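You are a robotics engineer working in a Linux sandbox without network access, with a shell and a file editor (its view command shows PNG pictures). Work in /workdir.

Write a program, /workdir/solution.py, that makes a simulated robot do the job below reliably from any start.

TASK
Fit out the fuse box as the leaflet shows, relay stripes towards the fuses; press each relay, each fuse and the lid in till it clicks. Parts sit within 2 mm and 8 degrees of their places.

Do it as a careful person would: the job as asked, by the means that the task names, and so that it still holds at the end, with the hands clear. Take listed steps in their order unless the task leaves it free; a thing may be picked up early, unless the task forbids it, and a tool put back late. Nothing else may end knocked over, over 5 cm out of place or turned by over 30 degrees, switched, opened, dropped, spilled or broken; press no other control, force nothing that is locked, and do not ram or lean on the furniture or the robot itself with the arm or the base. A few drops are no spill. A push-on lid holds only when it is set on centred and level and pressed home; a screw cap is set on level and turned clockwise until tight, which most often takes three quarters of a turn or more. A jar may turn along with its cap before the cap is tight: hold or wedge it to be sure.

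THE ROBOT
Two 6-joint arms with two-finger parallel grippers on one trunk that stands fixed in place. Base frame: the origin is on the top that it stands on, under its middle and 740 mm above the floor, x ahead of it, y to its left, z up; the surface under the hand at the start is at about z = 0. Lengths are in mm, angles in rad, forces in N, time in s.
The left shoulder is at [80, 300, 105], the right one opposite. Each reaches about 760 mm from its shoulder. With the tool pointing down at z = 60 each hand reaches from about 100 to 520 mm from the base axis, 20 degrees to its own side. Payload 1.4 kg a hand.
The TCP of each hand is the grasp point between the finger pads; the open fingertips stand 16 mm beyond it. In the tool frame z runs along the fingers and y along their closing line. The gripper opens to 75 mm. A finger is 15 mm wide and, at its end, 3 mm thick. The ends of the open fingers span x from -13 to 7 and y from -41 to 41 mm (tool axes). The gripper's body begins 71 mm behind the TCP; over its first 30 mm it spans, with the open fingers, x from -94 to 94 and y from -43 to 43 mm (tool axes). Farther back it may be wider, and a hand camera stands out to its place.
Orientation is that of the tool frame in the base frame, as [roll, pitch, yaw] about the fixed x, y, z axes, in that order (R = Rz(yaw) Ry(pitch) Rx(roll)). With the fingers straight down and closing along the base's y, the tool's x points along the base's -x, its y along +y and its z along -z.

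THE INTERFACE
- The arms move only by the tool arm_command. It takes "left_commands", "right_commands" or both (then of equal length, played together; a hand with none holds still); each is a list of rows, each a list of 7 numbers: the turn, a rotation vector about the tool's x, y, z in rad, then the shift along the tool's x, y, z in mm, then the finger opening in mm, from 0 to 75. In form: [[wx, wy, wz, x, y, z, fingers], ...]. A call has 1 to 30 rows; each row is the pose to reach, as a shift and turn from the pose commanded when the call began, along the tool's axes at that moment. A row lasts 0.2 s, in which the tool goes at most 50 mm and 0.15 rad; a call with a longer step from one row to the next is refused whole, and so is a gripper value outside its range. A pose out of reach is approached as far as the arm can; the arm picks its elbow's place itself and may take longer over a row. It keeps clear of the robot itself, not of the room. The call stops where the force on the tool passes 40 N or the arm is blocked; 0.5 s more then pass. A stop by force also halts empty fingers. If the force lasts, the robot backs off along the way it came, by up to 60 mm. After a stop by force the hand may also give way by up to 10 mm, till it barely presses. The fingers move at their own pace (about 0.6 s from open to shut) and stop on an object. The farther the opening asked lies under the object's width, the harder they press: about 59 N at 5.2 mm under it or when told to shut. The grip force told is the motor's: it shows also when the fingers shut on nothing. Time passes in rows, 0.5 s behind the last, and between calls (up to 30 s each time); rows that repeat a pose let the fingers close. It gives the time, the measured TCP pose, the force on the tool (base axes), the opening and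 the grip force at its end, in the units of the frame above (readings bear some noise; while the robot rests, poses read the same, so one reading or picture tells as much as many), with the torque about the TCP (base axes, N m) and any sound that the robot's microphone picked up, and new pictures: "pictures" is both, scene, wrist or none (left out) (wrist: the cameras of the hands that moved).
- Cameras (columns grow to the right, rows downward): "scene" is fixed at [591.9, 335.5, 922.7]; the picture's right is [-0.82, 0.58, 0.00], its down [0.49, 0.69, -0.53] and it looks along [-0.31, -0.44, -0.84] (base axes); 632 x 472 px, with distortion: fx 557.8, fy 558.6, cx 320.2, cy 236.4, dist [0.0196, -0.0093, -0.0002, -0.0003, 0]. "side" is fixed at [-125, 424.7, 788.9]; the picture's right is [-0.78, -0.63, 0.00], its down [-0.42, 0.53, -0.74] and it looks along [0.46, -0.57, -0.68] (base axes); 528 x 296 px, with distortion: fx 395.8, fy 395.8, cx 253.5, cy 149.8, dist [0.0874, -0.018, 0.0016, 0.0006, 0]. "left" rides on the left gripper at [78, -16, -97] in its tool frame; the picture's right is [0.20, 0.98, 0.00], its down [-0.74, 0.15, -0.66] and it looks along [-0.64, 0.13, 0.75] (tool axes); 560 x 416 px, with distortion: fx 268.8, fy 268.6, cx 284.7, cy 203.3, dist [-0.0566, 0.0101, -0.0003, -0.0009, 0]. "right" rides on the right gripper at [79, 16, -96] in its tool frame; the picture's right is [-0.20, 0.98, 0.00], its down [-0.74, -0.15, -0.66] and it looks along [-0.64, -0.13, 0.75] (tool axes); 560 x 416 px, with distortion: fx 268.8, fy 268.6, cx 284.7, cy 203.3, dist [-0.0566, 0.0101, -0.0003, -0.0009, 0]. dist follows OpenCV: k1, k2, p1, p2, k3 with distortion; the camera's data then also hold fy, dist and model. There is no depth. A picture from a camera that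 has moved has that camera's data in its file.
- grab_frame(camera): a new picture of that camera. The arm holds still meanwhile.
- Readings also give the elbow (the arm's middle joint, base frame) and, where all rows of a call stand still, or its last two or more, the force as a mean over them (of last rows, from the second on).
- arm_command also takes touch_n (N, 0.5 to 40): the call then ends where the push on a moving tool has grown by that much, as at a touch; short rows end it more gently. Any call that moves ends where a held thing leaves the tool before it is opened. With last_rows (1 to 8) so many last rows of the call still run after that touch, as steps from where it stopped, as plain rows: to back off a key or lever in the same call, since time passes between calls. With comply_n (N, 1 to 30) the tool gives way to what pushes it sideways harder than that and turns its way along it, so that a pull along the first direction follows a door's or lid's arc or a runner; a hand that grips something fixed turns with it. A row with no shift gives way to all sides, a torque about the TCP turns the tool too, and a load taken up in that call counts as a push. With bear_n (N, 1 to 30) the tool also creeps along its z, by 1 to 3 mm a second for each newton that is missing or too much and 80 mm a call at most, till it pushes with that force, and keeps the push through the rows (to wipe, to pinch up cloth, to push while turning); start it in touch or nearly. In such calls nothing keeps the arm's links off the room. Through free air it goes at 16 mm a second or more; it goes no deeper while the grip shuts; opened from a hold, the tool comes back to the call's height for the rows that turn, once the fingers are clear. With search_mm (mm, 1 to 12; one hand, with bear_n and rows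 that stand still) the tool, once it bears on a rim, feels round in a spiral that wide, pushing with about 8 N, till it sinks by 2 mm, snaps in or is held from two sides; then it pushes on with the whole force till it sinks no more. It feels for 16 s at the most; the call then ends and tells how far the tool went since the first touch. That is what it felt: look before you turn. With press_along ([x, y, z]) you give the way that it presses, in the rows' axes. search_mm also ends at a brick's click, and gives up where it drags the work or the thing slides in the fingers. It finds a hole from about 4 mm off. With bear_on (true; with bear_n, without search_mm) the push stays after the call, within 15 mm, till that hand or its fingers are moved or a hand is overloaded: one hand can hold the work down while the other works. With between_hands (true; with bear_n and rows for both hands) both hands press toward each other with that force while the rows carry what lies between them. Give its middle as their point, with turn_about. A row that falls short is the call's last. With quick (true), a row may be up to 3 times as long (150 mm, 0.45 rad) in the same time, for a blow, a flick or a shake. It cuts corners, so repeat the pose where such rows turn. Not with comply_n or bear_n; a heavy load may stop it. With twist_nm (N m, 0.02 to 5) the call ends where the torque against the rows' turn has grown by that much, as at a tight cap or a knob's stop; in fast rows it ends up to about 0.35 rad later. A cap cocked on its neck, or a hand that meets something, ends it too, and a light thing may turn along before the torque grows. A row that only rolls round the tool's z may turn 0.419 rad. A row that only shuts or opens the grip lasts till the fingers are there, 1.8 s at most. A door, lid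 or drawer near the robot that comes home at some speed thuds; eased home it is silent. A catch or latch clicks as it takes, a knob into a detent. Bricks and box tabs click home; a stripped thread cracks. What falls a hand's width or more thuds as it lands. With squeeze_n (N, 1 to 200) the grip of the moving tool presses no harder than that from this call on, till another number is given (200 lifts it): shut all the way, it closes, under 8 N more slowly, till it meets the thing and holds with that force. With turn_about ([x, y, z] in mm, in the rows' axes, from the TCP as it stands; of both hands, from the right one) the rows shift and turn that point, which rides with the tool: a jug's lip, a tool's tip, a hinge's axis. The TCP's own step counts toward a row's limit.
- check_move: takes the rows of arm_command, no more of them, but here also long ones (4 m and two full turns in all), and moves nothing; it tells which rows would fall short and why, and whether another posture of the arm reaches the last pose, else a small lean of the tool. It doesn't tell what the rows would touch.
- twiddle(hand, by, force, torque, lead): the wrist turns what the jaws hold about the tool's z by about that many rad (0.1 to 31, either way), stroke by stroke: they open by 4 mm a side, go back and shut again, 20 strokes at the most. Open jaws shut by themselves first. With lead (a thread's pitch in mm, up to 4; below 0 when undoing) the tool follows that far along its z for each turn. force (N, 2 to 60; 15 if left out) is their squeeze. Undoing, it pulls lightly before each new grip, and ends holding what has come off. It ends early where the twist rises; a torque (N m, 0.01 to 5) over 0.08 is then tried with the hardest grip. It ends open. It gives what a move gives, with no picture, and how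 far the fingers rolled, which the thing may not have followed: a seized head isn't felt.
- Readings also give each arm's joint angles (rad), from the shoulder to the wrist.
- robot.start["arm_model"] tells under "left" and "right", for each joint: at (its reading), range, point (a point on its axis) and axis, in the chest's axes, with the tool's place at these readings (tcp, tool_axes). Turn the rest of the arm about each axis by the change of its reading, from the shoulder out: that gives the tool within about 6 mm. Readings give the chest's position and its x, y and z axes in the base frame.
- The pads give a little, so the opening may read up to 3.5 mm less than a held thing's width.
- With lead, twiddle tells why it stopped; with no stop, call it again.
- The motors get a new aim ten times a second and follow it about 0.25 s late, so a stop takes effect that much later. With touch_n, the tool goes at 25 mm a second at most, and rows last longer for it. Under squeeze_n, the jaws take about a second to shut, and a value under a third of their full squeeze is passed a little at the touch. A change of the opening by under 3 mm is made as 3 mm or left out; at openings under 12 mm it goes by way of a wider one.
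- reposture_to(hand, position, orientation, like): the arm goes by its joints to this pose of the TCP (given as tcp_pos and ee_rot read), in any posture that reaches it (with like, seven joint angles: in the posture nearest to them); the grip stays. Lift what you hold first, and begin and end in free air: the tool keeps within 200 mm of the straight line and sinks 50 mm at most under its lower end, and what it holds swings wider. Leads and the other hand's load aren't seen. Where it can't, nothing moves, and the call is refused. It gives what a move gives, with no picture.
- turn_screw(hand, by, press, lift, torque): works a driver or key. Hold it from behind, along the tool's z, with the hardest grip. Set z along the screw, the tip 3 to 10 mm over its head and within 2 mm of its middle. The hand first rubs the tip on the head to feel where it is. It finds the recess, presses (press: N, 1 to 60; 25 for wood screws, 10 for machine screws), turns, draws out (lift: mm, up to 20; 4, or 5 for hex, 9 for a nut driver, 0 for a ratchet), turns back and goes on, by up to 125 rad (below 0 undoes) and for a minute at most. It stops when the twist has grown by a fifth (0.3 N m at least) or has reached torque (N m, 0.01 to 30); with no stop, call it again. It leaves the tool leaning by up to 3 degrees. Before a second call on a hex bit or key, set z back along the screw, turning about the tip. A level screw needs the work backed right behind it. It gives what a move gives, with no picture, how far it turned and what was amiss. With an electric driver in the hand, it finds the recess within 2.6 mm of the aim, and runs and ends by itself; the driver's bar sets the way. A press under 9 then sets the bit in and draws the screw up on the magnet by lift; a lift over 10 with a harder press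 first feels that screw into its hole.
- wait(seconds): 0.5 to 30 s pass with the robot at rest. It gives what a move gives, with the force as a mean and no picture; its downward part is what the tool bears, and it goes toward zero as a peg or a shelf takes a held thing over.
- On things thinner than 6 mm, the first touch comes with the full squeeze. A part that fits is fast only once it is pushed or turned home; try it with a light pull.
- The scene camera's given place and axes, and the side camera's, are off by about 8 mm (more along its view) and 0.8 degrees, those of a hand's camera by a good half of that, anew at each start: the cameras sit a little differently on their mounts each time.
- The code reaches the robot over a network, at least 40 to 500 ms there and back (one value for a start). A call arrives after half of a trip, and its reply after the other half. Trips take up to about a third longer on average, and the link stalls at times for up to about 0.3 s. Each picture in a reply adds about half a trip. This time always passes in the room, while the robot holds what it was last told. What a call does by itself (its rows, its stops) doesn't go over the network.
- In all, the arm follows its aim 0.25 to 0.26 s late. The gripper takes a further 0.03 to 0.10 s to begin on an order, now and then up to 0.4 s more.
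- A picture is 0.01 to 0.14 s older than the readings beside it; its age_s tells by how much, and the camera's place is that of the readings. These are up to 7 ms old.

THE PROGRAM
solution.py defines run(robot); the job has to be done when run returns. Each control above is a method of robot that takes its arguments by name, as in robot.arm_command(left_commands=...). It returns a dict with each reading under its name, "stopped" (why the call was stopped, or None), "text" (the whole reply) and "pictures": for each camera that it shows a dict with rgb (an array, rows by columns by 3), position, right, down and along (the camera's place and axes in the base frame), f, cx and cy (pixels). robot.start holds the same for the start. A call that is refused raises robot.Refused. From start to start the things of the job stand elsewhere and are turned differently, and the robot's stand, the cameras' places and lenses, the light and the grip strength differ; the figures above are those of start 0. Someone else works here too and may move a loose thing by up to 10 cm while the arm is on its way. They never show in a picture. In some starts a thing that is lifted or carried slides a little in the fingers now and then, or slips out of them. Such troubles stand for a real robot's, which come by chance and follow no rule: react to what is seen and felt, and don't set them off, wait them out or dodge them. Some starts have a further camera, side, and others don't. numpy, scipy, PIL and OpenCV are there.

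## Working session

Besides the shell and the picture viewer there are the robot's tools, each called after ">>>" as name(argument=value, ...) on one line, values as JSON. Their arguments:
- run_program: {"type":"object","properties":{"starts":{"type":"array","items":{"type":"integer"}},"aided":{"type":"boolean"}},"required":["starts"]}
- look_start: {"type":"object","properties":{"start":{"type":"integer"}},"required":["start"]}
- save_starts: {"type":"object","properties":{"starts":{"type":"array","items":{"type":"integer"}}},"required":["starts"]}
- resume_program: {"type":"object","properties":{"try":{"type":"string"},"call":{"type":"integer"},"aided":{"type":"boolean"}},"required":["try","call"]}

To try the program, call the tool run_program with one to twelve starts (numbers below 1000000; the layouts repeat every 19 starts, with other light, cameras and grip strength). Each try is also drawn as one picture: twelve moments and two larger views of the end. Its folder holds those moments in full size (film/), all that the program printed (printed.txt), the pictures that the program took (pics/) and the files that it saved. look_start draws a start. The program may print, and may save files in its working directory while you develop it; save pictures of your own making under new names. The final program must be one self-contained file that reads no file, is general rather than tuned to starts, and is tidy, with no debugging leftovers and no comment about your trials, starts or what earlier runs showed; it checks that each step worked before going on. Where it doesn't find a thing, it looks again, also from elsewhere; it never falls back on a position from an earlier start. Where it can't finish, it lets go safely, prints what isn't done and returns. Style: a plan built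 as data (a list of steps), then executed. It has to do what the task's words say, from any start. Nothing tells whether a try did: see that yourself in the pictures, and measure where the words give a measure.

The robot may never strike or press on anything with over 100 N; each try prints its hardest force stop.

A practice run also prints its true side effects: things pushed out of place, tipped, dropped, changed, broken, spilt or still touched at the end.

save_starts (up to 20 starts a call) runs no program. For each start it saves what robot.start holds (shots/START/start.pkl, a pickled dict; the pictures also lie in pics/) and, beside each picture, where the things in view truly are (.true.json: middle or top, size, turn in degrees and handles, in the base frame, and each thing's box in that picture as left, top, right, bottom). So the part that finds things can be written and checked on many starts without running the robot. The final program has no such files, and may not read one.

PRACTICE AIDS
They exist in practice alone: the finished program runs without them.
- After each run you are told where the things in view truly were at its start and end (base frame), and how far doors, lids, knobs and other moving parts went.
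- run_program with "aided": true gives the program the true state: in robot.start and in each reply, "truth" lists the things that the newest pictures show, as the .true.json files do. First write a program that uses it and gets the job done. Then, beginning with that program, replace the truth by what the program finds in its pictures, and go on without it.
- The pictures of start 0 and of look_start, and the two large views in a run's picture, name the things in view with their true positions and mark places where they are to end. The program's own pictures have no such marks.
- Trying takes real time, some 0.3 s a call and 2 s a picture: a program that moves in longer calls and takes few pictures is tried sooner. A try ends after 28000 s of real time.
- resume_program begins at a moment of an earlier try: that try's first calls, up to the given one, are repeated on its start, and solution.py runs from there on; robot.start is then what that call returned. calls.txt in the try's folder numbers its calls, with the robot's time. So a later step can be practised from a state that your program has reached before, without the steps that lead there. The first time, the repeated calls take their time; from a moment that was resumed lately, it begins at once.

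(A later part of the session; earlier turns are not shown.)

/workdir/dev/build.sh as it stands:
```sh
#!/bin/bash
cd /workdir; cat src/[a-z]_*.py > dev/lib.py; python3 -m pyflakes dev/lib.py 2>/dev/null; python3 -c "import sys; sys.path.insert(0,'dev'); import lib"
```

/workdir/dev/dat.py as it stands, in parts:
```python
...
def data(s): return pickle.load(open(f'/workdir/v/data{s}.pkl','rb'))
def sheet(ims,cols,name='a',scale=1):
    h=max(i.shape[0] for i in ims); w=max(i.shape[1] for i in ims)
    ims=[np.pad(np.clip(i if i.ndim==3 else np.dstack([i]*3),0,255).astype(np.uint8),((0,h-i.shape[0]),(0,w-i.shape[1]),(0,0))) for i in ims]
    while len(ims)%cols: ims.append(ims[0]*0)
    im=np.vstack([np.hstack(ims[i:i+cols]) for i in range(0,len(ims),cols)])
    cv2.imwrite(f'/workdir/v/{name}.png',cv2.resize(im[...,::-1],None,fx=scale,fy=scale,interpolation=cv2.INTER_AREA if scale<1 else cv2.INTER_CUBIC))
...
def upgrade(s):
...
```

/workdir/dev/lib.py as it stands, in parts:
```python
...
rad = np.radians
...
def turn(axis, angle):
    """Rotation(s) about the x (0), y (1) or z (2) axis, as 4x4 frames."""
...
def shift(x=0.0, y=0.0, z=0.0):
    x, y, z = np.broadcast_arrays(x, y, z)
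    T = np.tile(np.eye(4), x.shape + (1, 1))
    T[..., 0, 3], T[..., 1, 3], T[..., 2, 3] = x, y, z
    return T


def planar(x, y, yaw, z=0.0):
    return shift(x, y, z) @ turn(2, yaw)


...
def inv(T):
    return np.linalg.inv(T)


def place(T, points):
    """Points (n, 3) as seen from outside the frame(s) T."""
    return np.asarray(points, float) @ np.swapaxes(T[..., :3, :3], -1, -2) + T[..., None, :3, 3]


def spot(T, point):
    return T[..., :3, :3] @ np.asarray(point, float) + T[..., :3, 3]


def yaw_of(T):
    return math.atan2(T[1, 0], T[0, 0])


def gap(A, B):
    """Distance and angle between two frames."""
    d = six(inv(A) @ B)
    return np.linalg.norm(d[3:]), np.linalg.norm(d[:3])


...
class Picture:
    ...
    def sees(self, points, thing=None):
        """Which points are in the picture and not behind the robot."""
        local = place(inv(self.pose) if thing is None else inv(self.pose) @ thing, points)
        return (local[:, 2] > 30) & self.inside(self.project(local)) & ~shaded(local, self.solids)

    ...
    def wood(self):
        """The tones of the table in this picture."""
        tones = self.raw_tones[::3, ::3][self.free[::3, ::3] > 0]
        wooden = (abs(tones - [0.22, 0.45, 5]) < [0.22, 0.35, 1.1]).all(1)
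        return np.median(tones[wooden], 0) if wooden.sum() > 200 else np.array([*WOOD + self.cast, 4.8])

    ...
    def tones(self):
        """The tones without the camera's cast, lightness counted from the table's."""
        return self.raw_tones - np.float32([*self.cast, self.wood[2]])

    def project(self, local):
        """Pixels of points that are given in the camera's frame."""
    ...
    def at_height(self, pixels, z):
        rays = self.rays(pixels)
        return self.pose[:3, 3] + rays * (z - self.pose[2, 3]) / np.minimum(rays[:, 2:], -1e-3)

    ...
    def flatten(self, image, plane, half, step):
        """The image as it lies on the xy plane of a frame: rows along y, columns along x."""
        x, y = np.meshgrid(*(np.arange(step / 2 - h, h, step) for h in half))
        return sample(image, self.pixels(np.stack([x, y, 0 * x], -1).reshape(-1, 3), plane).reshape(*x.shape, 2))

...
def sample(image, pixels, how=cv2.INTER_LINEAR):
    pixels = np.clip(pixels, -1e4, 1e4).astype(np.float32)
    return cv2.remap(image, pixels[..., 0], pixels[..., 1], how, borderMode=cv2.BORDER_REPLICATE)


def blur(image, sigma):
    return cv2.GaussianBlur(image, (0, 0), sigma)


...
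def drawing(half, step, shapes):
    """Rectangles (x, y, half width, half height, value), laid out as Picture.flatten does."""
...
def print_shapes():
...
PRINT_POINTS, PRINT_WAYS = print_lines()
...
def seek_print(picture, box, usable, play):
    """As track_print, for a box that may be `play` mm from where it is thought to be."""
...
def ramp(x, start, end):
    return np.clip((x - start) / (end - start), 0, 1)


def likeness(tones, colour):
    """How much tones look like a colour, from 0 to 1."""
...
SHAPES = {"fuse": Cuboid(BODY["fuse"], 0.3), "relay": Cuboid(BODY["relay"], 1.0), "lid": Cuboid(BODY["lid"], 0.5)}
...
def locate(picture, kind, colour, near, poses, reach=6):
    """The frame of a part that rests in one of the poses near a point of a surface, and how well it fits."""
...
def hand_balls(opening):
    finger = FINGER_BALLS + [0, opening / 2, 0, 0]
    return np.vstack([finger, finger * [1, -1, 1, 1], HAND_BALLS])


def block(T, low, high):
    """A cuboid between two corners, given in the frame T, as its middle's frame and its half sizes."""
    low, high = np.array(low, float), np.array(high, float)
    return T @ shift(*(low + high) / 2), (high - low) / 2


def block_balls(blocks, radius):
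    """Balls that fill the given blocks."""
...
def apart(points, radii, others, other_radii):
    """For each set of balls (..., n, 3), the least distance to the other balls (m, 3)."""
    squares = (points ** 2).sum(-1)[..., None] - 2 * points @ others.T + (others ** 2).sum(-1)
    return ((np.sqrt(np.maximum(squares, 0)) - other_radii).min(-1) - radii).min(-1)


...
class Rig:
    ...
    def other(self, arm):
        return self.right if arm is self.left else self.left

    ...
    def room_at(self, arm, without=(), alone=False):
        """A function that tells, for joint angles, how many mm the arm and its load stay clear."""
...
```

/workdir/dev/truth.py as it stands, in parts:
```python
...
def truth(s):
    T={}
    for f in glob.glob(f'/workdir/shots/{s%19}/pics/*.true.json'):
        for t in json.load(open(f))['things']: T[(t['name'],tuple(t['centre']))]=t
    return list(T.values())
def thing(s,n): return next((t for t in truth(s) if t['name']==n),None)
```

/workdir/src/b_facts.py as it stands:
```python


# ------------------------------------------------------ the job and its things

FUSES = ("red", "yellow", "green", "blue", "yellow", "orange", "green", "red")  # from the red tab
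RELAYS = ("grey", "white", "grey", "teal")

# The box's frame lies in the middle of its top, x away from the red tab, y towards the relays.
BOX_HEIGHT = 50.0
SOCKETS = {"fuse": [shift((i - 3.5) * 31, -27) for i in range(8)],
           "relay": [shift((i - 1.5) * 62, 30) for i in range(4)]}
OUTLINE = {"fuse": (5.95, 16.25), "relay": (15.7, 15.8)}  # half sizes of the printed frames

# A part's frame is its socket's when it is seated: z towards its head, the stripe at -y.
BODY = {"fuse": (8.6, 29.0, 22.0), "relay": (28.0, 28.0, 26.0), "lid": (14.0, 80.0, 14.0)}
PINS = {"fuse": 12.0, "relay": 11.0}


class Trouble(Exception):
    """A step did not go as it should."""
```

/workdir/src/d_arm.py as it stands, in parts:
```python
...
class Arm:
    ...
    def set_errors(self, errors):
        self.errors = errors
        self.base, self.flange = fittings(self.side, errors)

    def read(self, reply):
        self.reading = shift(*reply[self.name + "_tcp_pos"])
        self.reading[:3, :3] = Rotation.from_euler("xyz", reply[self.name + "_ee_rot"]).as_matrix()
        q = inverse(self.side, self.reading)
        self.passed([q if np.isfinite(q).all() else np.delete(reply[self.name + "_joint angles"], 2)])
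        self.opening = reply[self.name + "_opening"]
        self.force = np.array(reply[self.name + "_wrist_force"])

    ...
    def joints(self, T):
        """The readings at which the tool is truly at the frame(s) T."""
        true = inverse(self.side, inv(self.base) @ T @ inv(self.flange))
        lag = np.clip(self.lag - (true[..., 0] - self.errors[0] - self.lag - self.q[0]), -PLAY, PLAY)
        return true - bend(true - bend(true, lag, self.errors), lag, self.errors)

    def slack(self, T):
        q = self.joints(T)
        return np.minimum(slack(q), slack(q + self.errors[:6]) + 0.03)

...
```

View /workdir/v/a.png

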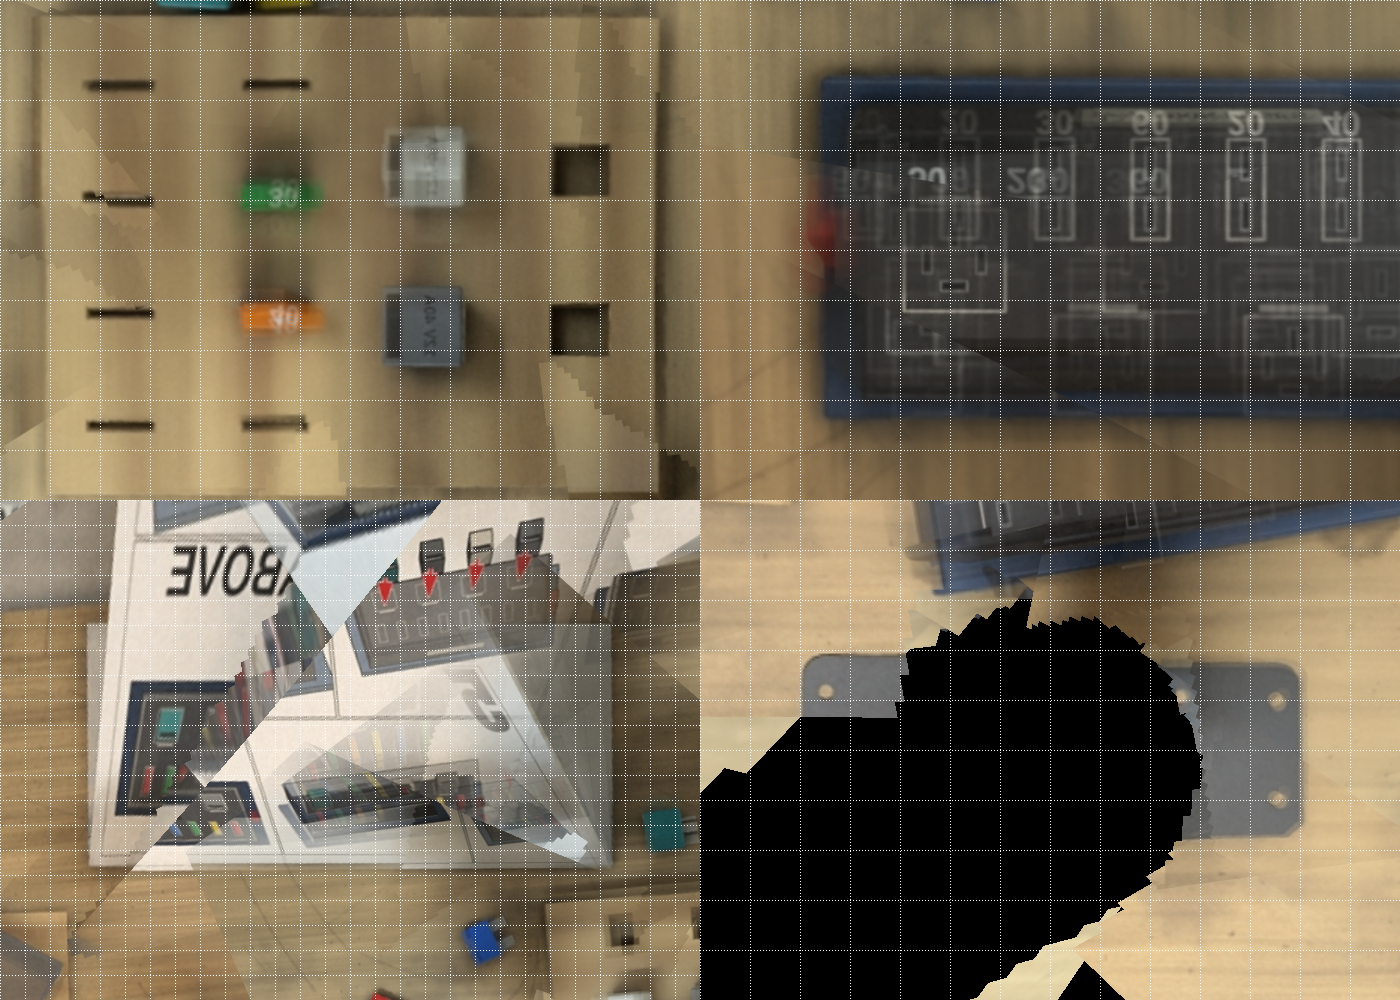

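View /workdir/v/b.png

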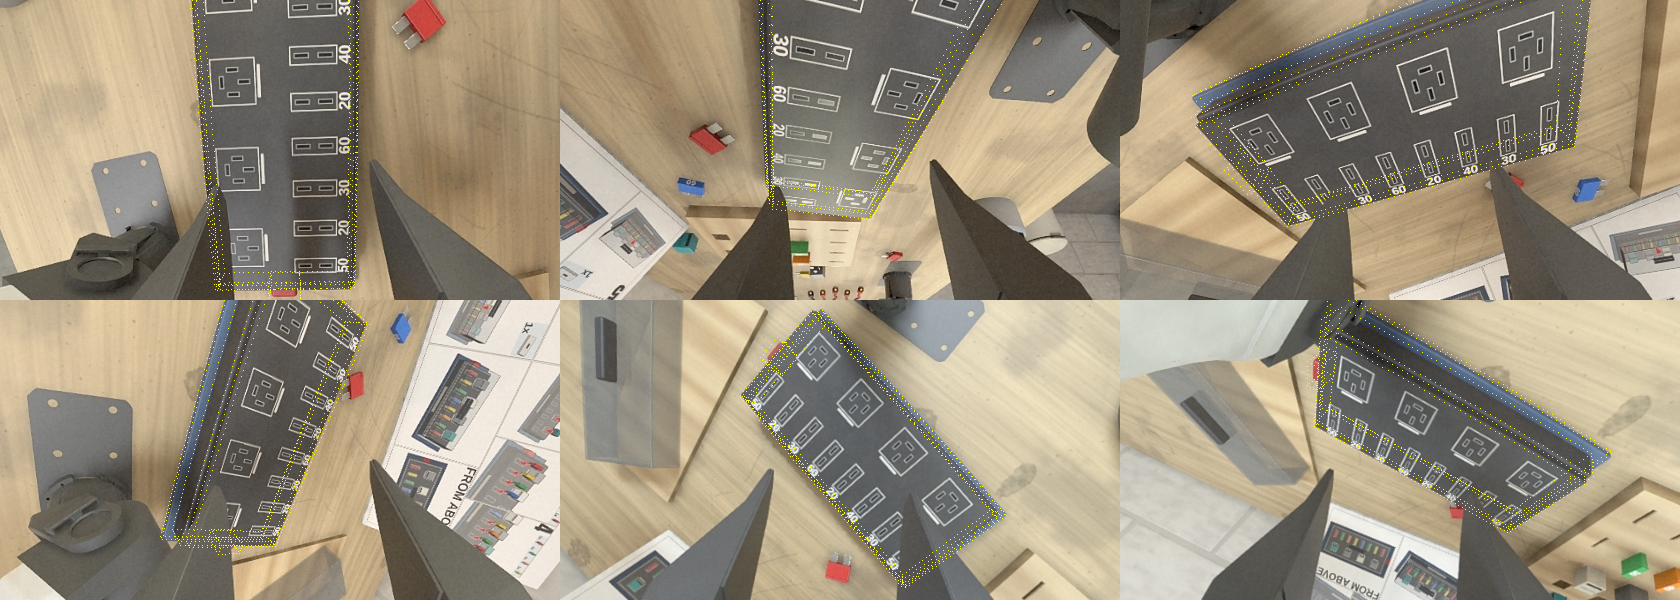

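```bash
cd /workdir; cat > t.py <<'E'
import sys; sys.path.insert(0,'dev')
from dat import *
D={}
for s in range(19):
    for t in truth.truth(s):
        if not t['name'].endswith(('fuse','relay')): D.setdefault((t['name'],tuple(t['size'])),[]).append(t['centre']+[t['yaw']])
for k,v in D.items(): print(k,len(v),np.min(v,0),np.max(v,0))
ims=[]
for s in (0,1,2,5,6,9):
    x,P=upgrade(s); plane=planar(340,520,math.pi/2,0); half=(330,440)
    acc=0; W=1e-9
    for p in P:
        X,Y=np.meshgrid(*(np.arange(1-h,h,2) for h in half)); pts=place(plane,np.stack([X,Y,0*X],-1).reshape(-1,3))
        d=pts-p.pose[:3,3]; r=np.linalg.norm(d,axis=1); w=((-d[:,2]/r)**10/(r/300)**10).reshape(X.shape)*(d@p.pose[:3,2]>.4*r).reshape(X.shape)
        w=w*p.flatten(p.free,plane,half,2)
        acc=acc+p.flatten(p.rgb,plane,half,2)*w[...,None]; W=W+w*1+1e-15
    im=(acc/np.maximum(W-1e-9,1e-14)[...,None])[:,::-1]; im[20::50,::3]=255; im[::3,25::50]=255; ims.append(im)
sheet(ims,3,scale=1.2)
E
python3 t.py
```

```text
('fuse box', (300.0, 136.0, 50.0)) 19 [ 214. -206.   25. -178.] [356. -40.  25. 173.]
('clear lid', (270.0, 120.0, 62.0)) 19 [ 271. -519.   40. -140.] [ 382. -302.   40.  173.]
('lid board', (150.0, 290.0, 9.0)) 19 [ 271. -470.    5. -102.] [ 377. -308.    5.  -68.]
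('black plug', (16.0, 16.0, 50.0)) 1 [327. 467.   8.   0.] [327. 467.   8.   0.]
('fuse and relay board', (190.0, 245.0, 20.0)) 17 [304. 138.  10. -91.] [355. 240.  10. -90.]
('red plug', (16.0, 16.0, 50.0)) 1 [257. 472.   8.   0.] [257. 472.   8.   0.]
('fuse box leaflet', (420.0, 193.0, 265.0)) 1 [ 563. -148.  133.  -85.] [ 563. -148.  133.  -85.]
```

View /workdir/v/a.png

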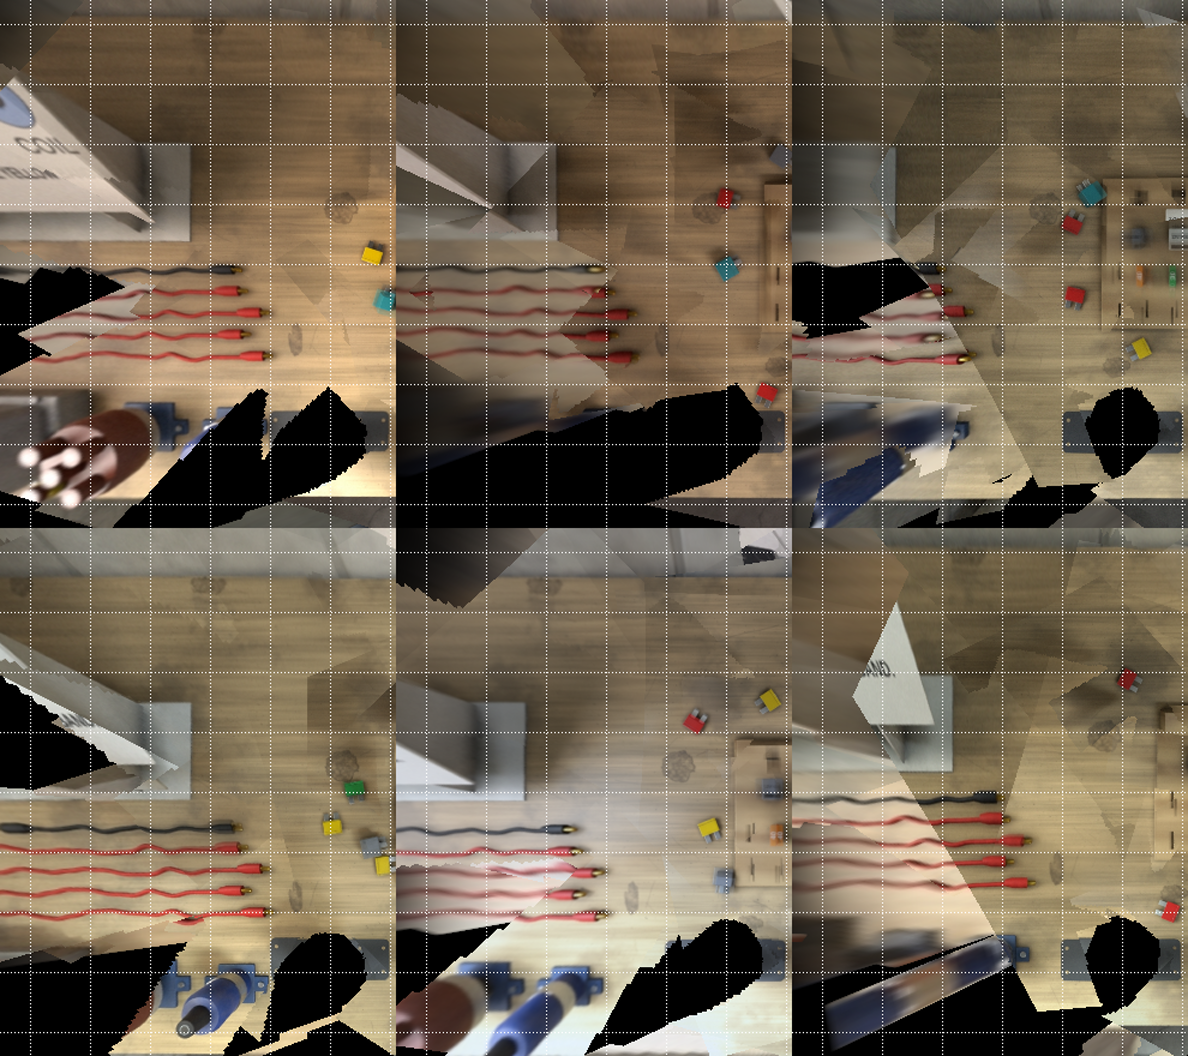

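```bash
cd /workdir; cat > src/g_scene.py <<'E'


# ------------------------------------------------------------ finding things

class Thing:
    """A part or the lid. Its frame is in the room while it rests, on the tool while it is held."""

    def __init__(self, colour, T, fit=1.0):
        self.colour, self.kind, self.T, self.fit = colour, KINDS[colour], T, fit

    @property
    def middle(self):
        return spot(self.T, SHAPES[self.kind].middle)

    def blocks(self):
        thick, wide, tall = BODY[self.kind]
        low = {"fuse": [-1, -12.5, -PINS["fuse"]], "relay": [-10, -10, -PINS["relay"]], "lid": [-60, -135, -LID_DEPTH]}[self.kind]
        return [block(self.T, [-thick / 2, -wide / 2, 0], [thick / 2, wide / 2, tall]),
                block(self.T, low, [-low[0], -low[1], 0])]

    def balls(self):
        return block_balls(self.blocks(), 12 if self.kind == "lid" else 5)


class Chart:
    """A square of the table seen from above: rows along y, columns along x."""

    def __init__(self, middle, half, step):
        self.corner, self.step = np.array(middle[:2], float) - half + step / 2, step
        self.x, self.y = np.meshgrid(*(c + np.arange(0, 2 * h, step) for c, h in zip(self.corner, np.broadcast_to(half, 2))))

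    def views(self, pictures, heights):
        """For each picture: where the cells at these heights are in it, and how good its view of them is."""
        points = np.stack(np.broadcast_arrays(self.x, self.y, heights), -1).reshape(-1, 3)
        for picture in pictures:
            local = place(inv(picture.pose), points)
            lengths = np.linalg.norm(local, axis=1)
            steep = (picture.pose[2, 3] - points[:, 2]) / lengths
            at = picture.project(local).reshape(*self.x.shape, 2).astype(np.float32)
            worth = (steep * 300 / lengths) ** 4 * (steep > 0.55) * (local[:, 2] > 0.55 * lengths) * (lengths < 560)
            if worth.any():
                yield picture, at, (worth.reshape(self.x.shape) * sample(picture.free, at)).astype(np.float32)

    def merge(self, pictures, heights, measure):
        """The mean over all views of a measure that is taken of each picture's tones on the chart."""
        total, weight = 0, np.full(self.x.shape + (1,), 1e-3, np.float32)
        for picture, at, worth in self.views(pictures, heights):
            total = total + np.atleast_3d(measure(sample(picture.tones, at))) * worth[..., None]
            weight += worth[..., None]
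        return total / weight

    def match(self, image, shapes, yaws):
        """For each yaw, the best place for a pattern of rectangles as a score and a frame, the best first."""
        reach = max(math.hypot(abs(x) + a, abs(y) + b) for x, y, a, b, _ in shapes)
        size = 2 * math.ceil(reach / self.step) + 1
        pattern = drawing([size * self.step / 2] * 2, self.step, shapes)
        pattern /= pattern[pattern > 0].sum()
        found = []
        for yaw in yaws:
            turned = cv2.warpAffine(pattern, cv2.getRotationMatrix2D((size // 2, size // 2), -math.degrees(yaw), 1), (size, size))
            _, score, _, cell = cv2.minMaxLoc(cv2.filter2D(image, -1, turned, borderType=cv2.BORDER_CONSTANT))
            found.append((score, planar(*self.corner + np.array(cell) * self.step, yaw)))
        return sorted(found, key=lambda each: -each[0])


TABLE = (340, -70), np.array([370, 590])  # the middle and half size of what the arms can reach
ALL_ROUND = rad(np.arange(0, 360, 4))


def find_box(picture):
    """The box's frame in one picture, whose own place may be known only roughly, and how many lines fit."""
    chart = Chart(picture.at_height([picture.centre - [0, 60]], BOX_HEIGHT)[0], 330, 2.5)

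    def lines(tones):
        light, plain = tones[..., 2], blur(likeness(tones, "metal"), 2)
        return np.clip(blur(light, 0.8) - blur(light, 2), -0.05, 0.1) * plain * ramp(blur(light, 5), 0.3, -0.2)

    image = chart.merge([picture], BOX_HEIGHT, lines)[..., 0]
    shapes = [(x, y, a + (value > 0), b + (value > 0), value) for x, y, a, b, value in print_shapes()]
    best = None, 0
    for _, ground in chart.match(image, shapes, ALL_ROUND)[:3]:
        guess = shift(z=BOX_HEIGHT) @ ground
        box, count, _ = seek_print(picture, guess, np.ones(len(PRINT_POINTS), bool), 48)
        if count > max(best[1], 0.6 * picture.sees(PRINT_POINTS, box).sum(), 130) and box[2, 2] > 0.97:
            best = box, count
            break
    return best


def refine_match(pictures, height, measure, shapes, T, half):
    """The frame T of a pattern, matched again more finely."""
    chart = Chart(T[:2, 3], half, 1)
    image = chart.merge(pictures, height, measure)[..., 0]
    return chart.match(image, shapes, yaw_of(T) + rad(np.arange(-3, 3.1, 0.5)))[0]


def holder_shapes():
    holes = [(x, y, 13, 1.8) for x in (-92, -29.3) for y in (-67.5, -22.5, 22.5, 67.5)]
    holes += [(x, y, 11, 10.3) for x in (32, 92) for y in (-31.7, 31.7)]
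    return [(0, 0, 110, 85, -0.05)] + [(x, y, a + 4, b + 4, -0.3) for x, y, a, b in holes] + [(*hole, 1) for hole in holes]


def holes(tones):
    """Dark spots in wood."""
    light = tones[..., 2]
    return ramp(cv2.morphologyEx(light, cv2.MORPH_BLACKHAT, np.ones((27, 27))), 0.1, 0.6) * ramp(blur(tones[..., 1], 12), 0.1, 0.25)


def find_holder(pictures):
    """The frame under the middle of the board that holds parts, or None."""
    chart = Chart(*TABLE, 2)
    _, T = chart.match(chart.merge(pictures, HOLDER[2], holes)[..., 0], holder_shapes(), ALL_ROUND)[0]
    score, T = refine_match(pictures, HOLDER[2], holes, holder_shapes(), T, 165)
    return T, score


def find_leaflet(pictures):
    """The frame in the middle of the leaflet's foot, x pointing behind it, or None."""
    chart = Chart(*TABLE, 3)
    image = chart.merge(pictures, 0, lambda tones: likeness(tones, "metal") * ramp(tones[..., 2], -0.6, -0.1))[..., 0]
    shapes = [(6, 0, 24, 240, -1), (15, 0, 15, 210, 1)]
    score, T = chart.match(image, shapes, rad(np.arange(-30, 31, 1.5)))[0]
    return T, score


def find_lid(pictures):
    """The frame of the lid, under the middle of its handle, or None."""
    chart = Chart(*TABLE, 2.5)

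    def bar(tones):
        light = tones[..., 2]
        return ramp(cv2.morphologyEx(light, cv2.MORPH_BLACKHAT, np.ones((13, 13))), 0.1, 0.5), likeness(tones, "metal")

    dark, plain = np.moveaxis(chart.merge(pictures, LID_TOP + 10, lambda tones: np.dstack(bar(tones))), -1, 0)
    score, T = chart.match(dark * blur(plain, 10), [(0, 0, 22, 55, -0.35), (0, 0, 7, 40, 1)], ALL_ROUND[:45])[0]
    return shift(z=LID_TOP) @ T, score


def find_parts(pictures, chart, floor, colours):
    """The parts of these colours on a chart; floor(x, y) is the height that they rest at, NaN where none can."""
    heights = floor(chart.x, chart.y)
    radii = np.hypot(*np.meshgrid(*[np.arange(-16, 17) * chart.step] * 2))
    disc, ring = (radii < 10).astype(np.float32), ((radii > 25) & (radii < 32)).astype(np.float32)
    parts = []
    for kind, lift in (("fuse", np.where(heights == HOLDER[2], 18, 7)), ("relay", 23)):
        own = [colour for colour in colours if KINDS[colour] == kind]
        if not own:
            continue
        tops = np.nan_to_num(heights) + lift
        images = chart.merge(pictures, tops, lambda tones: np.dstack([likeness(tones, colour) for colour in own]))
        for colour, image in zip(own, np.moveaxis(images, -1, 0)):
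            blobs = cv2.filter2D(image, -1, disc / disc.sum() - ring / ring.sum()) * np.isfinite(heights)
            for _ in range(6):
                cell = np.unravel_index(blobs.argmax(), blobs.shape)
                if blobs[cell] < 0.15:
                    break
                near = np.array([chart.x[cell], chart.y[cell], heights[cell]])
                blobs[np.hypot(chart.x - near[0], chart.y - near[1]) < 20] = 0
                poses = ("flat", "sunk") if near[2] == HOLDER[2] else ("flat", "upright") if kind == "relay" else ("flat",)
                fits = [locate(picture, kind, colour, near, poses) for picture in best_views(pictures, near + [0, 0, 10])[:2]]
                parts += [Thing(colour, *max(fits, key=lambda each: each[1]))] if fits else []
    kept = []
    for part in sorted(parts, key=lambda each: -each.fit):
        if part.fit > 0.3 and all(np.linalg.norm(part.middle - other.middle) > 18 for other in kept):
            kept.append(part)
    return kept


def best_views(pictures, point):
    """The pictures that show a point and its surroundings, the nearest and steepest first."""
    around = point + np.array([[0, 0, 0], [16, 0, 0], [-16, 0, 0], [0, 16, 0], [0, -16, 0]])
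    ways = [(picture.pose[:3, 3] - point, picture) for picture in pictures if picture.sees(around).all()]
    return [picture for way, picture in sorted(ways, key=lambda each: -each[0][2] ** 2 / np.linalg.norm(each[0]) ** 3)]
E
python3 - <<'E'
p='/workdir/src/b_facts.py'; s=open(p).read()
s=s.replace('''

class Trouble''','''KINDS = {**dict.fromkeys(FUSES, "fuse"), **dict.fromkeys(RELAYS, "relay"), "black": "lid"}  # by colour
HOLDER = (122.5, 95.0, 20.0)  # half sizes and height of the board that holds parts
LID_DEPTH, LID_TOP = 48.0, 57.0  # the lid's frame lies under its handle, which is its "body"


class Trouble''')
open(p,'w').write(s)
E
dev/build.sh
cat > t.py <<'E'
import sys; sys.path.insert(0,'dev')
from dat import *
def xyw(T): return '%.0f,%.0f,%.1f'%(*T[:2,3],np.degrees(yaw_of(T)))
for s in (0,1,2,5,6,9):
    x,P=upgrade(s); S=[p for p in P if isinstance(p.tag,str)]; t0=time.time(); o=[]
    for p in S:
        if p.tag=='survey':
            keep=p.pose; p.pose=p.raw; B,n=find_box(p); o.append('%d/%d:%s'%(n,p.sees(PRINT_POINTS,p.raw@inv(keep)@x.boxes[0]).sum(),'-' if B is None else '%.0f'%gap(keep@inv(p.raw)@B,x.boxes[0])[0])); p.pose=keep
    print(s,*o,'%.1fs'%(time.time()-t0)); t0=time.time()
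    R={f.__name__[5:]:f(S) for f in (find_holder,find_leaflet,find_lid)}
    print('  ',*['%s %s %.2f;'%(k,xyw(T),sc) for k,(T,sc) in R.items()],[(t['centre'][:2],t['yaw']) for t in x.T if t['name'] in('clear lid','fuse and relay board')],'%.1fs'%(time.time()-t0)); t0=time.time()
    def floor(X,Y):
        pts=np.stack([X,Y,0*X],-1); ins=lambda T,lo,hi:((place(inv(T),pts)[...,:2]>lo)&(place(inv(T),pts)[...,:2]<hi)).all(-1)
        return np.where(ins(x.boxes[0],[-155,-68],[150,68])|ins(R['leaflet'][0],[0,-210],[300,210]),np.nan,np.where(ins(R['holder'][0],[-122,-95],[122,95]),20,0))
    F=find_parts(S,Chart((330,130),np.array([340,340]),2),floor,set(FUSES+RELAYS)); o=[]
    for t in x.T:
        if t['name'].endswith(('fuse','relay')):
            c=[f for f in F if f.colour==t['name'].split()[0] and np.linalg.norm(f.middle-t['centre'])<15]
            if c: F.remove(c[0]); o.append('%s %.0f q%.2f'%(t['name'][:2],np.linalg.norm(spot(c[0].T,[0,0,6])-t['centre']),c[0].fit))
            else: o.append('MISSING %s %s'%(t['name'],t['centre']))
    print('  ',' | '.join(o),'EXTRA',[(f.colour,f.middle.round(),round(f.fit,2)) for f in F],'%.1fs'%(time.time()-t0))
E
python3 t.py
```

```text
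0 142/92:1 231/221:1 327/326:1 0/61:- 0/0:- 0/0:- 0/0:- 0/0:- 0/0:- 0/197:- 13.0s
   holder 354,90,0.0 0.49; leaflet 526,-190,0.0 0.94; lid 311,-489,68.0 0.69; [([309.0, -490.0], 156.0)] 2.2s
   re 5 q0.77 | ye 3 q1.00 | gr 3 q0.68 | bl 1 q0.92 | ye 2 q0.93 | or 2 q0.69 | gr 2 q0.65 | re 4 q0.77 | gr 2 q0.72 | wh 2 q0.98 | gr 3 q0.68 | te 2 q0.97 EXTRA [('grey', array([ 87., 376.,  24.]), np.float64(0.46)), ('white', array([ 3., 40., 24.]), np.float64(0.38))] 5.7s
1 0/0:- 207/205:1 335/334:1 263/185:1 0/0:- 0/0:- 0/0:- 0/0:- 0/129:- 12.0s
   holder 354,138,-0.5 0.48; leaflet 532,-164,0.0 0.93; lid 704,-61,0.0 0.50; [([309.0, -408.0], 153.0), ([355.0, 140.0], -90.0)] 2.2s
   re 2 q0.80 | ye 2 q0.71 | gr 5 q0.77 | ye 3 q0.50 | or 3 q0.76 | gr 4 q0.49 | re 3 q0.94 | gr 4 q0.68 | wh 3 q1.00 | gr 5 q0.75 | te 6 q0.66 EXTRA [('blue', array([214., 159.,   4.]), np.float64(0.92)), ('grey', array([  43., -212.,   14.]), np.float64(0.46)), ('grey', array([  63., -214.,   14.]), np.float64(0.44)), ('grey', array([38.,  4., 14.]), np.float64(0.39)), ('red', array([ 511., -106.,    4.]), np.float64(0.36))] 5.2s
2 0/0:- 346/281:0 337/335:1 0/64:- 0/0:- 0/0:- 0/0:- 0/46:- 248/247:2 349/352:2 13.6s
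   holder 354,240,0.0 0.48; leaflet 536,-44,0.0 0.92; lid 309,-306,72.0 0.55; [([309.0, -302.0], 162.0), ([354.0, 240.0], -90.0)] 2.4s
   re 2 q0.71 | ye 4 q0.83 | gr 3 q0.69 | bl 2 q1.00 | ye 2 q0.77 | or 2 q0.83 | gr 6 q0.36 | re 3 q0.71 | gr 2 q0.62 | wh 2 q0.94 | gr 8 q0.66 | te 1 q0.63 EXTRA [('grey', array([  79., -213.,   14.]), np.float64(0.57)), ('grey', array([ 41., 211.,  14.]), np.float64(0.54)), ('white', array([540., 118.,  14.]), np.float64(0.34))] 5.3s
5 0/26:- 0/76:- 298/298:0 216/206:1 0/0:- 0/0:- 0/0:- 0/0:- 0/0:- 219/234:62 14.2s
   holder 304,92,0.0 0.46; leaflet 466,-158,4.5 0.82; lid 486,-106,0.0 0.38; [([311.0, -519.0], 33.0)] 2.2s
   re 2 q0.88 | ye 0 q1.00 | gr 3 q0.93 | bl 2 q0.76 | ye 2 q0.72 | or 3 q0.85 | gr 3 q0.41 | re 2 q0.94 | gr 2 q0.78 | wh 2 q0.79 | gr 7 q0.59 | te 1 q0.96 EXTRA [('orange', array([257., 114.,  31.]), np.float64(0.58)), ('grey', array([ 77., 215.,  14.]), np.float64(0.51)), ('grey', array([12., 38., 14.]), np.float64(0.4)), ('white', array([454., -18.,  24.]), np.float64(0.32)), ('white', array([459.,  41.,  24.]), np.float64(0.31))] 5.8s
6 0/22:- 154/123:1 361/361:0 269/266:0 0/0:- 0/0:- 0/0:- 0/0:- 0/0:- 221/225:1 11.8s
   holder 304,190,0.0 0.48; leaflet 484,-92,0.0 0.89; lid 291,-381,36.0 0.58; [([291.0, -381.0], -55.0), ([304.0, 190.0], -90.0)] 2.2s
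   re 1 q0.79 | ye 2 q0.97 | gr 3 q0.74 | bl 2 q0.74 | ye 3 q0.77 | or 2 q0.79 | gr 2 q0.41 | re 1 q0.75 | gr 3 q0.42 | wh 2 q0.81 | gr 2 q0.62 | te 2 q0.66 EXTRA [('white', array([494., 105.,  14.]), np.float64(0.5)), ('grey', array([  51., -215.,   14.]), np.float64(0.43)), ('white', array([24., 27., 24.]), np.float64(0.37)), ('orange', array([255., 206.,  31.]), np.float64(0.36)), ('green', array([254., 165.,  31.]), np.float64(0.35)), ('red', array([  74., -112.,    4.]), np.float64(0.34))] 5.5s
9 0/0:- 201/192:0 346/344:1 181/148:2 0/0:- 0/0:- 0/116:- 0/0:- 0/0:- 328/333:1 12.4s
   holder 356,142,0.0 0.52; leaflet 526,-124,0.0 0.93; lid 319,-454,40.0 0.40; [([320.0, -457.0], -51.0), ([354.0, 140.0], -90.0)] 2.2s
   re 1 q0.48 | ye 2 q0.63 | gr 3 q0.77 | bl 2 q0.55 | ye 4 q0.73 | or 3 q0.47 | gr 3 q0.59 | re 3 q0.81 | gr 3 q0.96 | wh 2 q1.00 | gr 2 q0.62 | te 2 q0.94 EXTRA [('white', array([25., 38., 24.]), np.float64(0.49)), ('red', array([468., -90.,   4.]), np.float64(0.45)), ('grey', array([ 80., 470.,  14.]), np.float64(0.45)), ('white', array([529.,  72.,  14.]), np.float64(0.33)), ('green', array([344., 116.,  31.]), np.float64(0.31))] 5.6s
```

```bash
cd /workdir; cat > t.py <<'E'
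import sys; sys.path.insert(0,'dev')
from dat import *
np.set_printoptions(precision=2)
x,P=data(9); L,R=x.arms
for a in x.arms: a.set_errors(np.zeros(len(ERROR_SPREAD)))
x.blocks=lambda without=():[block(np.eye(4),[-250,-25,0],[25,25,900]),block(shift(480)@turn(1,rad(20)),[0,-450,-50],[300,170,282]),block(np.eye(4),[150,-600,0],[500,40,76])]
def gl(mirror,tilt): return shift(-2.8,0,4)@turn(1,-math.pi/2)@turn(2,math.pi*mirror)@turn(1,rad(tilt))@shift(0.5,0,-TIP)
def meet(g1,g2):
    rng=np.random.default_rng(0); n=20000
    H=shift(*rng.uniform([120,-150,90],[400,200,260],(n,3)).T); H[:,:3,:3]=Rotation.random(n,random_state=0).as_matrix()
    for k in range(4):
        s=np.min([a.slack(H@g@shift(z=-b)) for a,g in ((L,g1),(R,g2)) for b in (0,50)],0); o=np.argsort(-s)[:200]; H=H[o]; s=s[o]
        for a,g in ((L,g1),(R,g2)):
            for b in (0,50): s=np.minimum(s,np.nan_to_num(x.room_at(a,alone=True)(a.joints(H@g@shift(z=-b)))/100,nan=-9))
        o=np.argsort(-s)[:20]; best=s[o[0]],H[o[0]]; H=np.repeat(H[o],100,0); d=shift(*rng.normal(0,15,(3,len(H)))); d[:,:3,:3]=Rotation.from_rotvec(rng.normal(0,.1,(len(H),3))).as_matrix(); H=H@d
    return best
L.jaws=L.opening=42; R.jaws=R.opening=24
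for mirror,tilt in ((0,-15),(0,0),(0,15),(0,30),(1,-20),(1,-35),(1,-45)):
    o=[]
    for flip in (0,1):
        for lean in (-20,10):
            g1,g2=gl(mirror,tilt),GR('fuse',math.pi/2+math.pi*flip,rad(lean)); s,H=meet(g1,g2)
            a,b=hand_balls(42),hand_balls(24); c=apart(place(g1,a[:,:3]),a[:,3],place(g2,b[:,:3]),b[:,3]); k=b[:,3]>15; c2=apart(place(g1,a[:,:3]),a[:,3],place(g2,b[k,:3]),b[k,3])
            o.append('%.2f (%.0f,%.0f,%.0f) c%.0f/%.0f'%(s,*H[:3,3],c,c2))
    print(mirror,tilt,' | '.join(o))
for s in range(19):
    b=truth.thing(s,'fuse box'); B=planar(*b['centre'][:2],rad(b['yaw']),50); o=[]
    for kind,ys in (('fuse',(1,3)),('relay',(1,3)),('relay',(0,2))):
        S=np.array(SOCKETS[kind]); o.append(['%.2f'%np.max([np.minimum(R.slack(B@S@GR(kind,y*math.pi/2,rad(l))),R.slack(shift(z=40)@B@S@GR(kind,y*math.pi/2,rad(l)))) for y in ys for l in ls],0).min() for ls in ((-20,),(-10,),(-30,-20,-10,0,10,20))])
    print(s,*[' '.join(k)+' |' for k in o])
E
python3 t.py
```

```text
0 -15 0.59 (279,-77,172) c13/19 | 0.52 (320,-71,169) c5/22 | 0.76 (463,208,192) c13/19 | 0.95 (417,157,294) c5/22
0 0 0.56 (229,-82,162) c15/46 | 0.52 (291,-90,193) c9/47 | 0.70 (414,121,245) c15/46 | 0.94 (402,157,336) c9/47
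0 15 0.52 (211,-69,174) c16/73 | 0.52 (271,-89,177) c12/73 | 0.64 (409,95,254) c16/73 | 0.88 (395,129,299) c12/73
0 30 0.46 (200,-75,199) c17/76 | 0.41 (259,-55,190) c14/75 | 0.53 (373,194,202) c17/76 | 0.77 (413,136,289) c14/75
1 -20 0.55 (170,-61,179) c13/43 | 0.59 (203,-40,175) c4/41 | 0.93 (314,37,270) c13/43 | 0.92 (294,3,255) c4/41
1 -35 0.51 (152,-56,246) c14/64 | 0.56 (169,-52,268) c8/62 | 0.92 (295,29,311) c14/64 | 0.89 (255,4,271) c8/62
1 -45 0.49 (124,-37,262) c15/76 | 0.55 (140,-45,261) c10/73 | 0.87 (243,17,300) c15/76 | 0.81 (246,24,284) c10/73
0 0.49 0.36 0.54 | 0.52 0.35 0.69 | 0.24 0.26 0.26 |
1 0.11 -0.03 0.23 | 0.17 0.10 0.23 | 0.51 0.22 0.64 |
2 0.42 0.22 0.60 | 0.39 0.13 0.62 | 0.26 0.10 0.29 |
3 0.27 0.11 0.41 | 0.27 0.04 0.46 | 0.36 0.07 0.49 |
4 0.38 0.24 0.51 | 0.39 0.20 0.57 | 0.36 0.21 0.40 |
5 0.42 0.33 0.44 | 0.25 0.20 0.28 | 0.03 0.08 0.09 |
6 0.37 0.28 0.44 | 0.41 0.29 0.53 | 0.36 0.32 0.38 |
7 0.20 0.19 0.21 | 0.28 0.22 0.32 | 0.44 0.34 0.52 |
8 0.42 0.26 0.56 | 0.42 0.31 0.52 | 0.33 0.29 0.33 |
9 0.26 0.11 0.40 | 0.30 0.21 0.38 | 0.46 0.30 0.54 |
10 0.45 0.31 0.56 | 0.47 0.29 0.64 | 0.30 0.28 0.31 |
11 0.48 0.32 0.61 | 0.49 0.29 0.69 | 0.26 0.25 0.27 |
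12 0.24 0.20 0.27 | 0.16 0.19 0.19 | 0.42 0.33 0.45 |
13 0.34 0.17 0.50 | 0.33 0.09 0.54 | 0.34 0.09 0.40 |
14 0.11 0.10 0.14 | 0.19 0.13 0.24 | 0.52 0.26 0.60 |
15 0.39 0.27 0.50 | 0.42 0.26 0.57 | 0.36 0.27 0.39 |
16 0.28 0.17 0.37 | 0.31 0.15 0.45 | 0.44 0.20 0.52 |
17 0.06 -0.02 0.15 | 0.09 0.07 0.13 | 0.52 0.22 0.59 |
18 0.58 0.39 0.72 | 0.58 0.35 0.81 | 0.20 0.21 0.22 |
```

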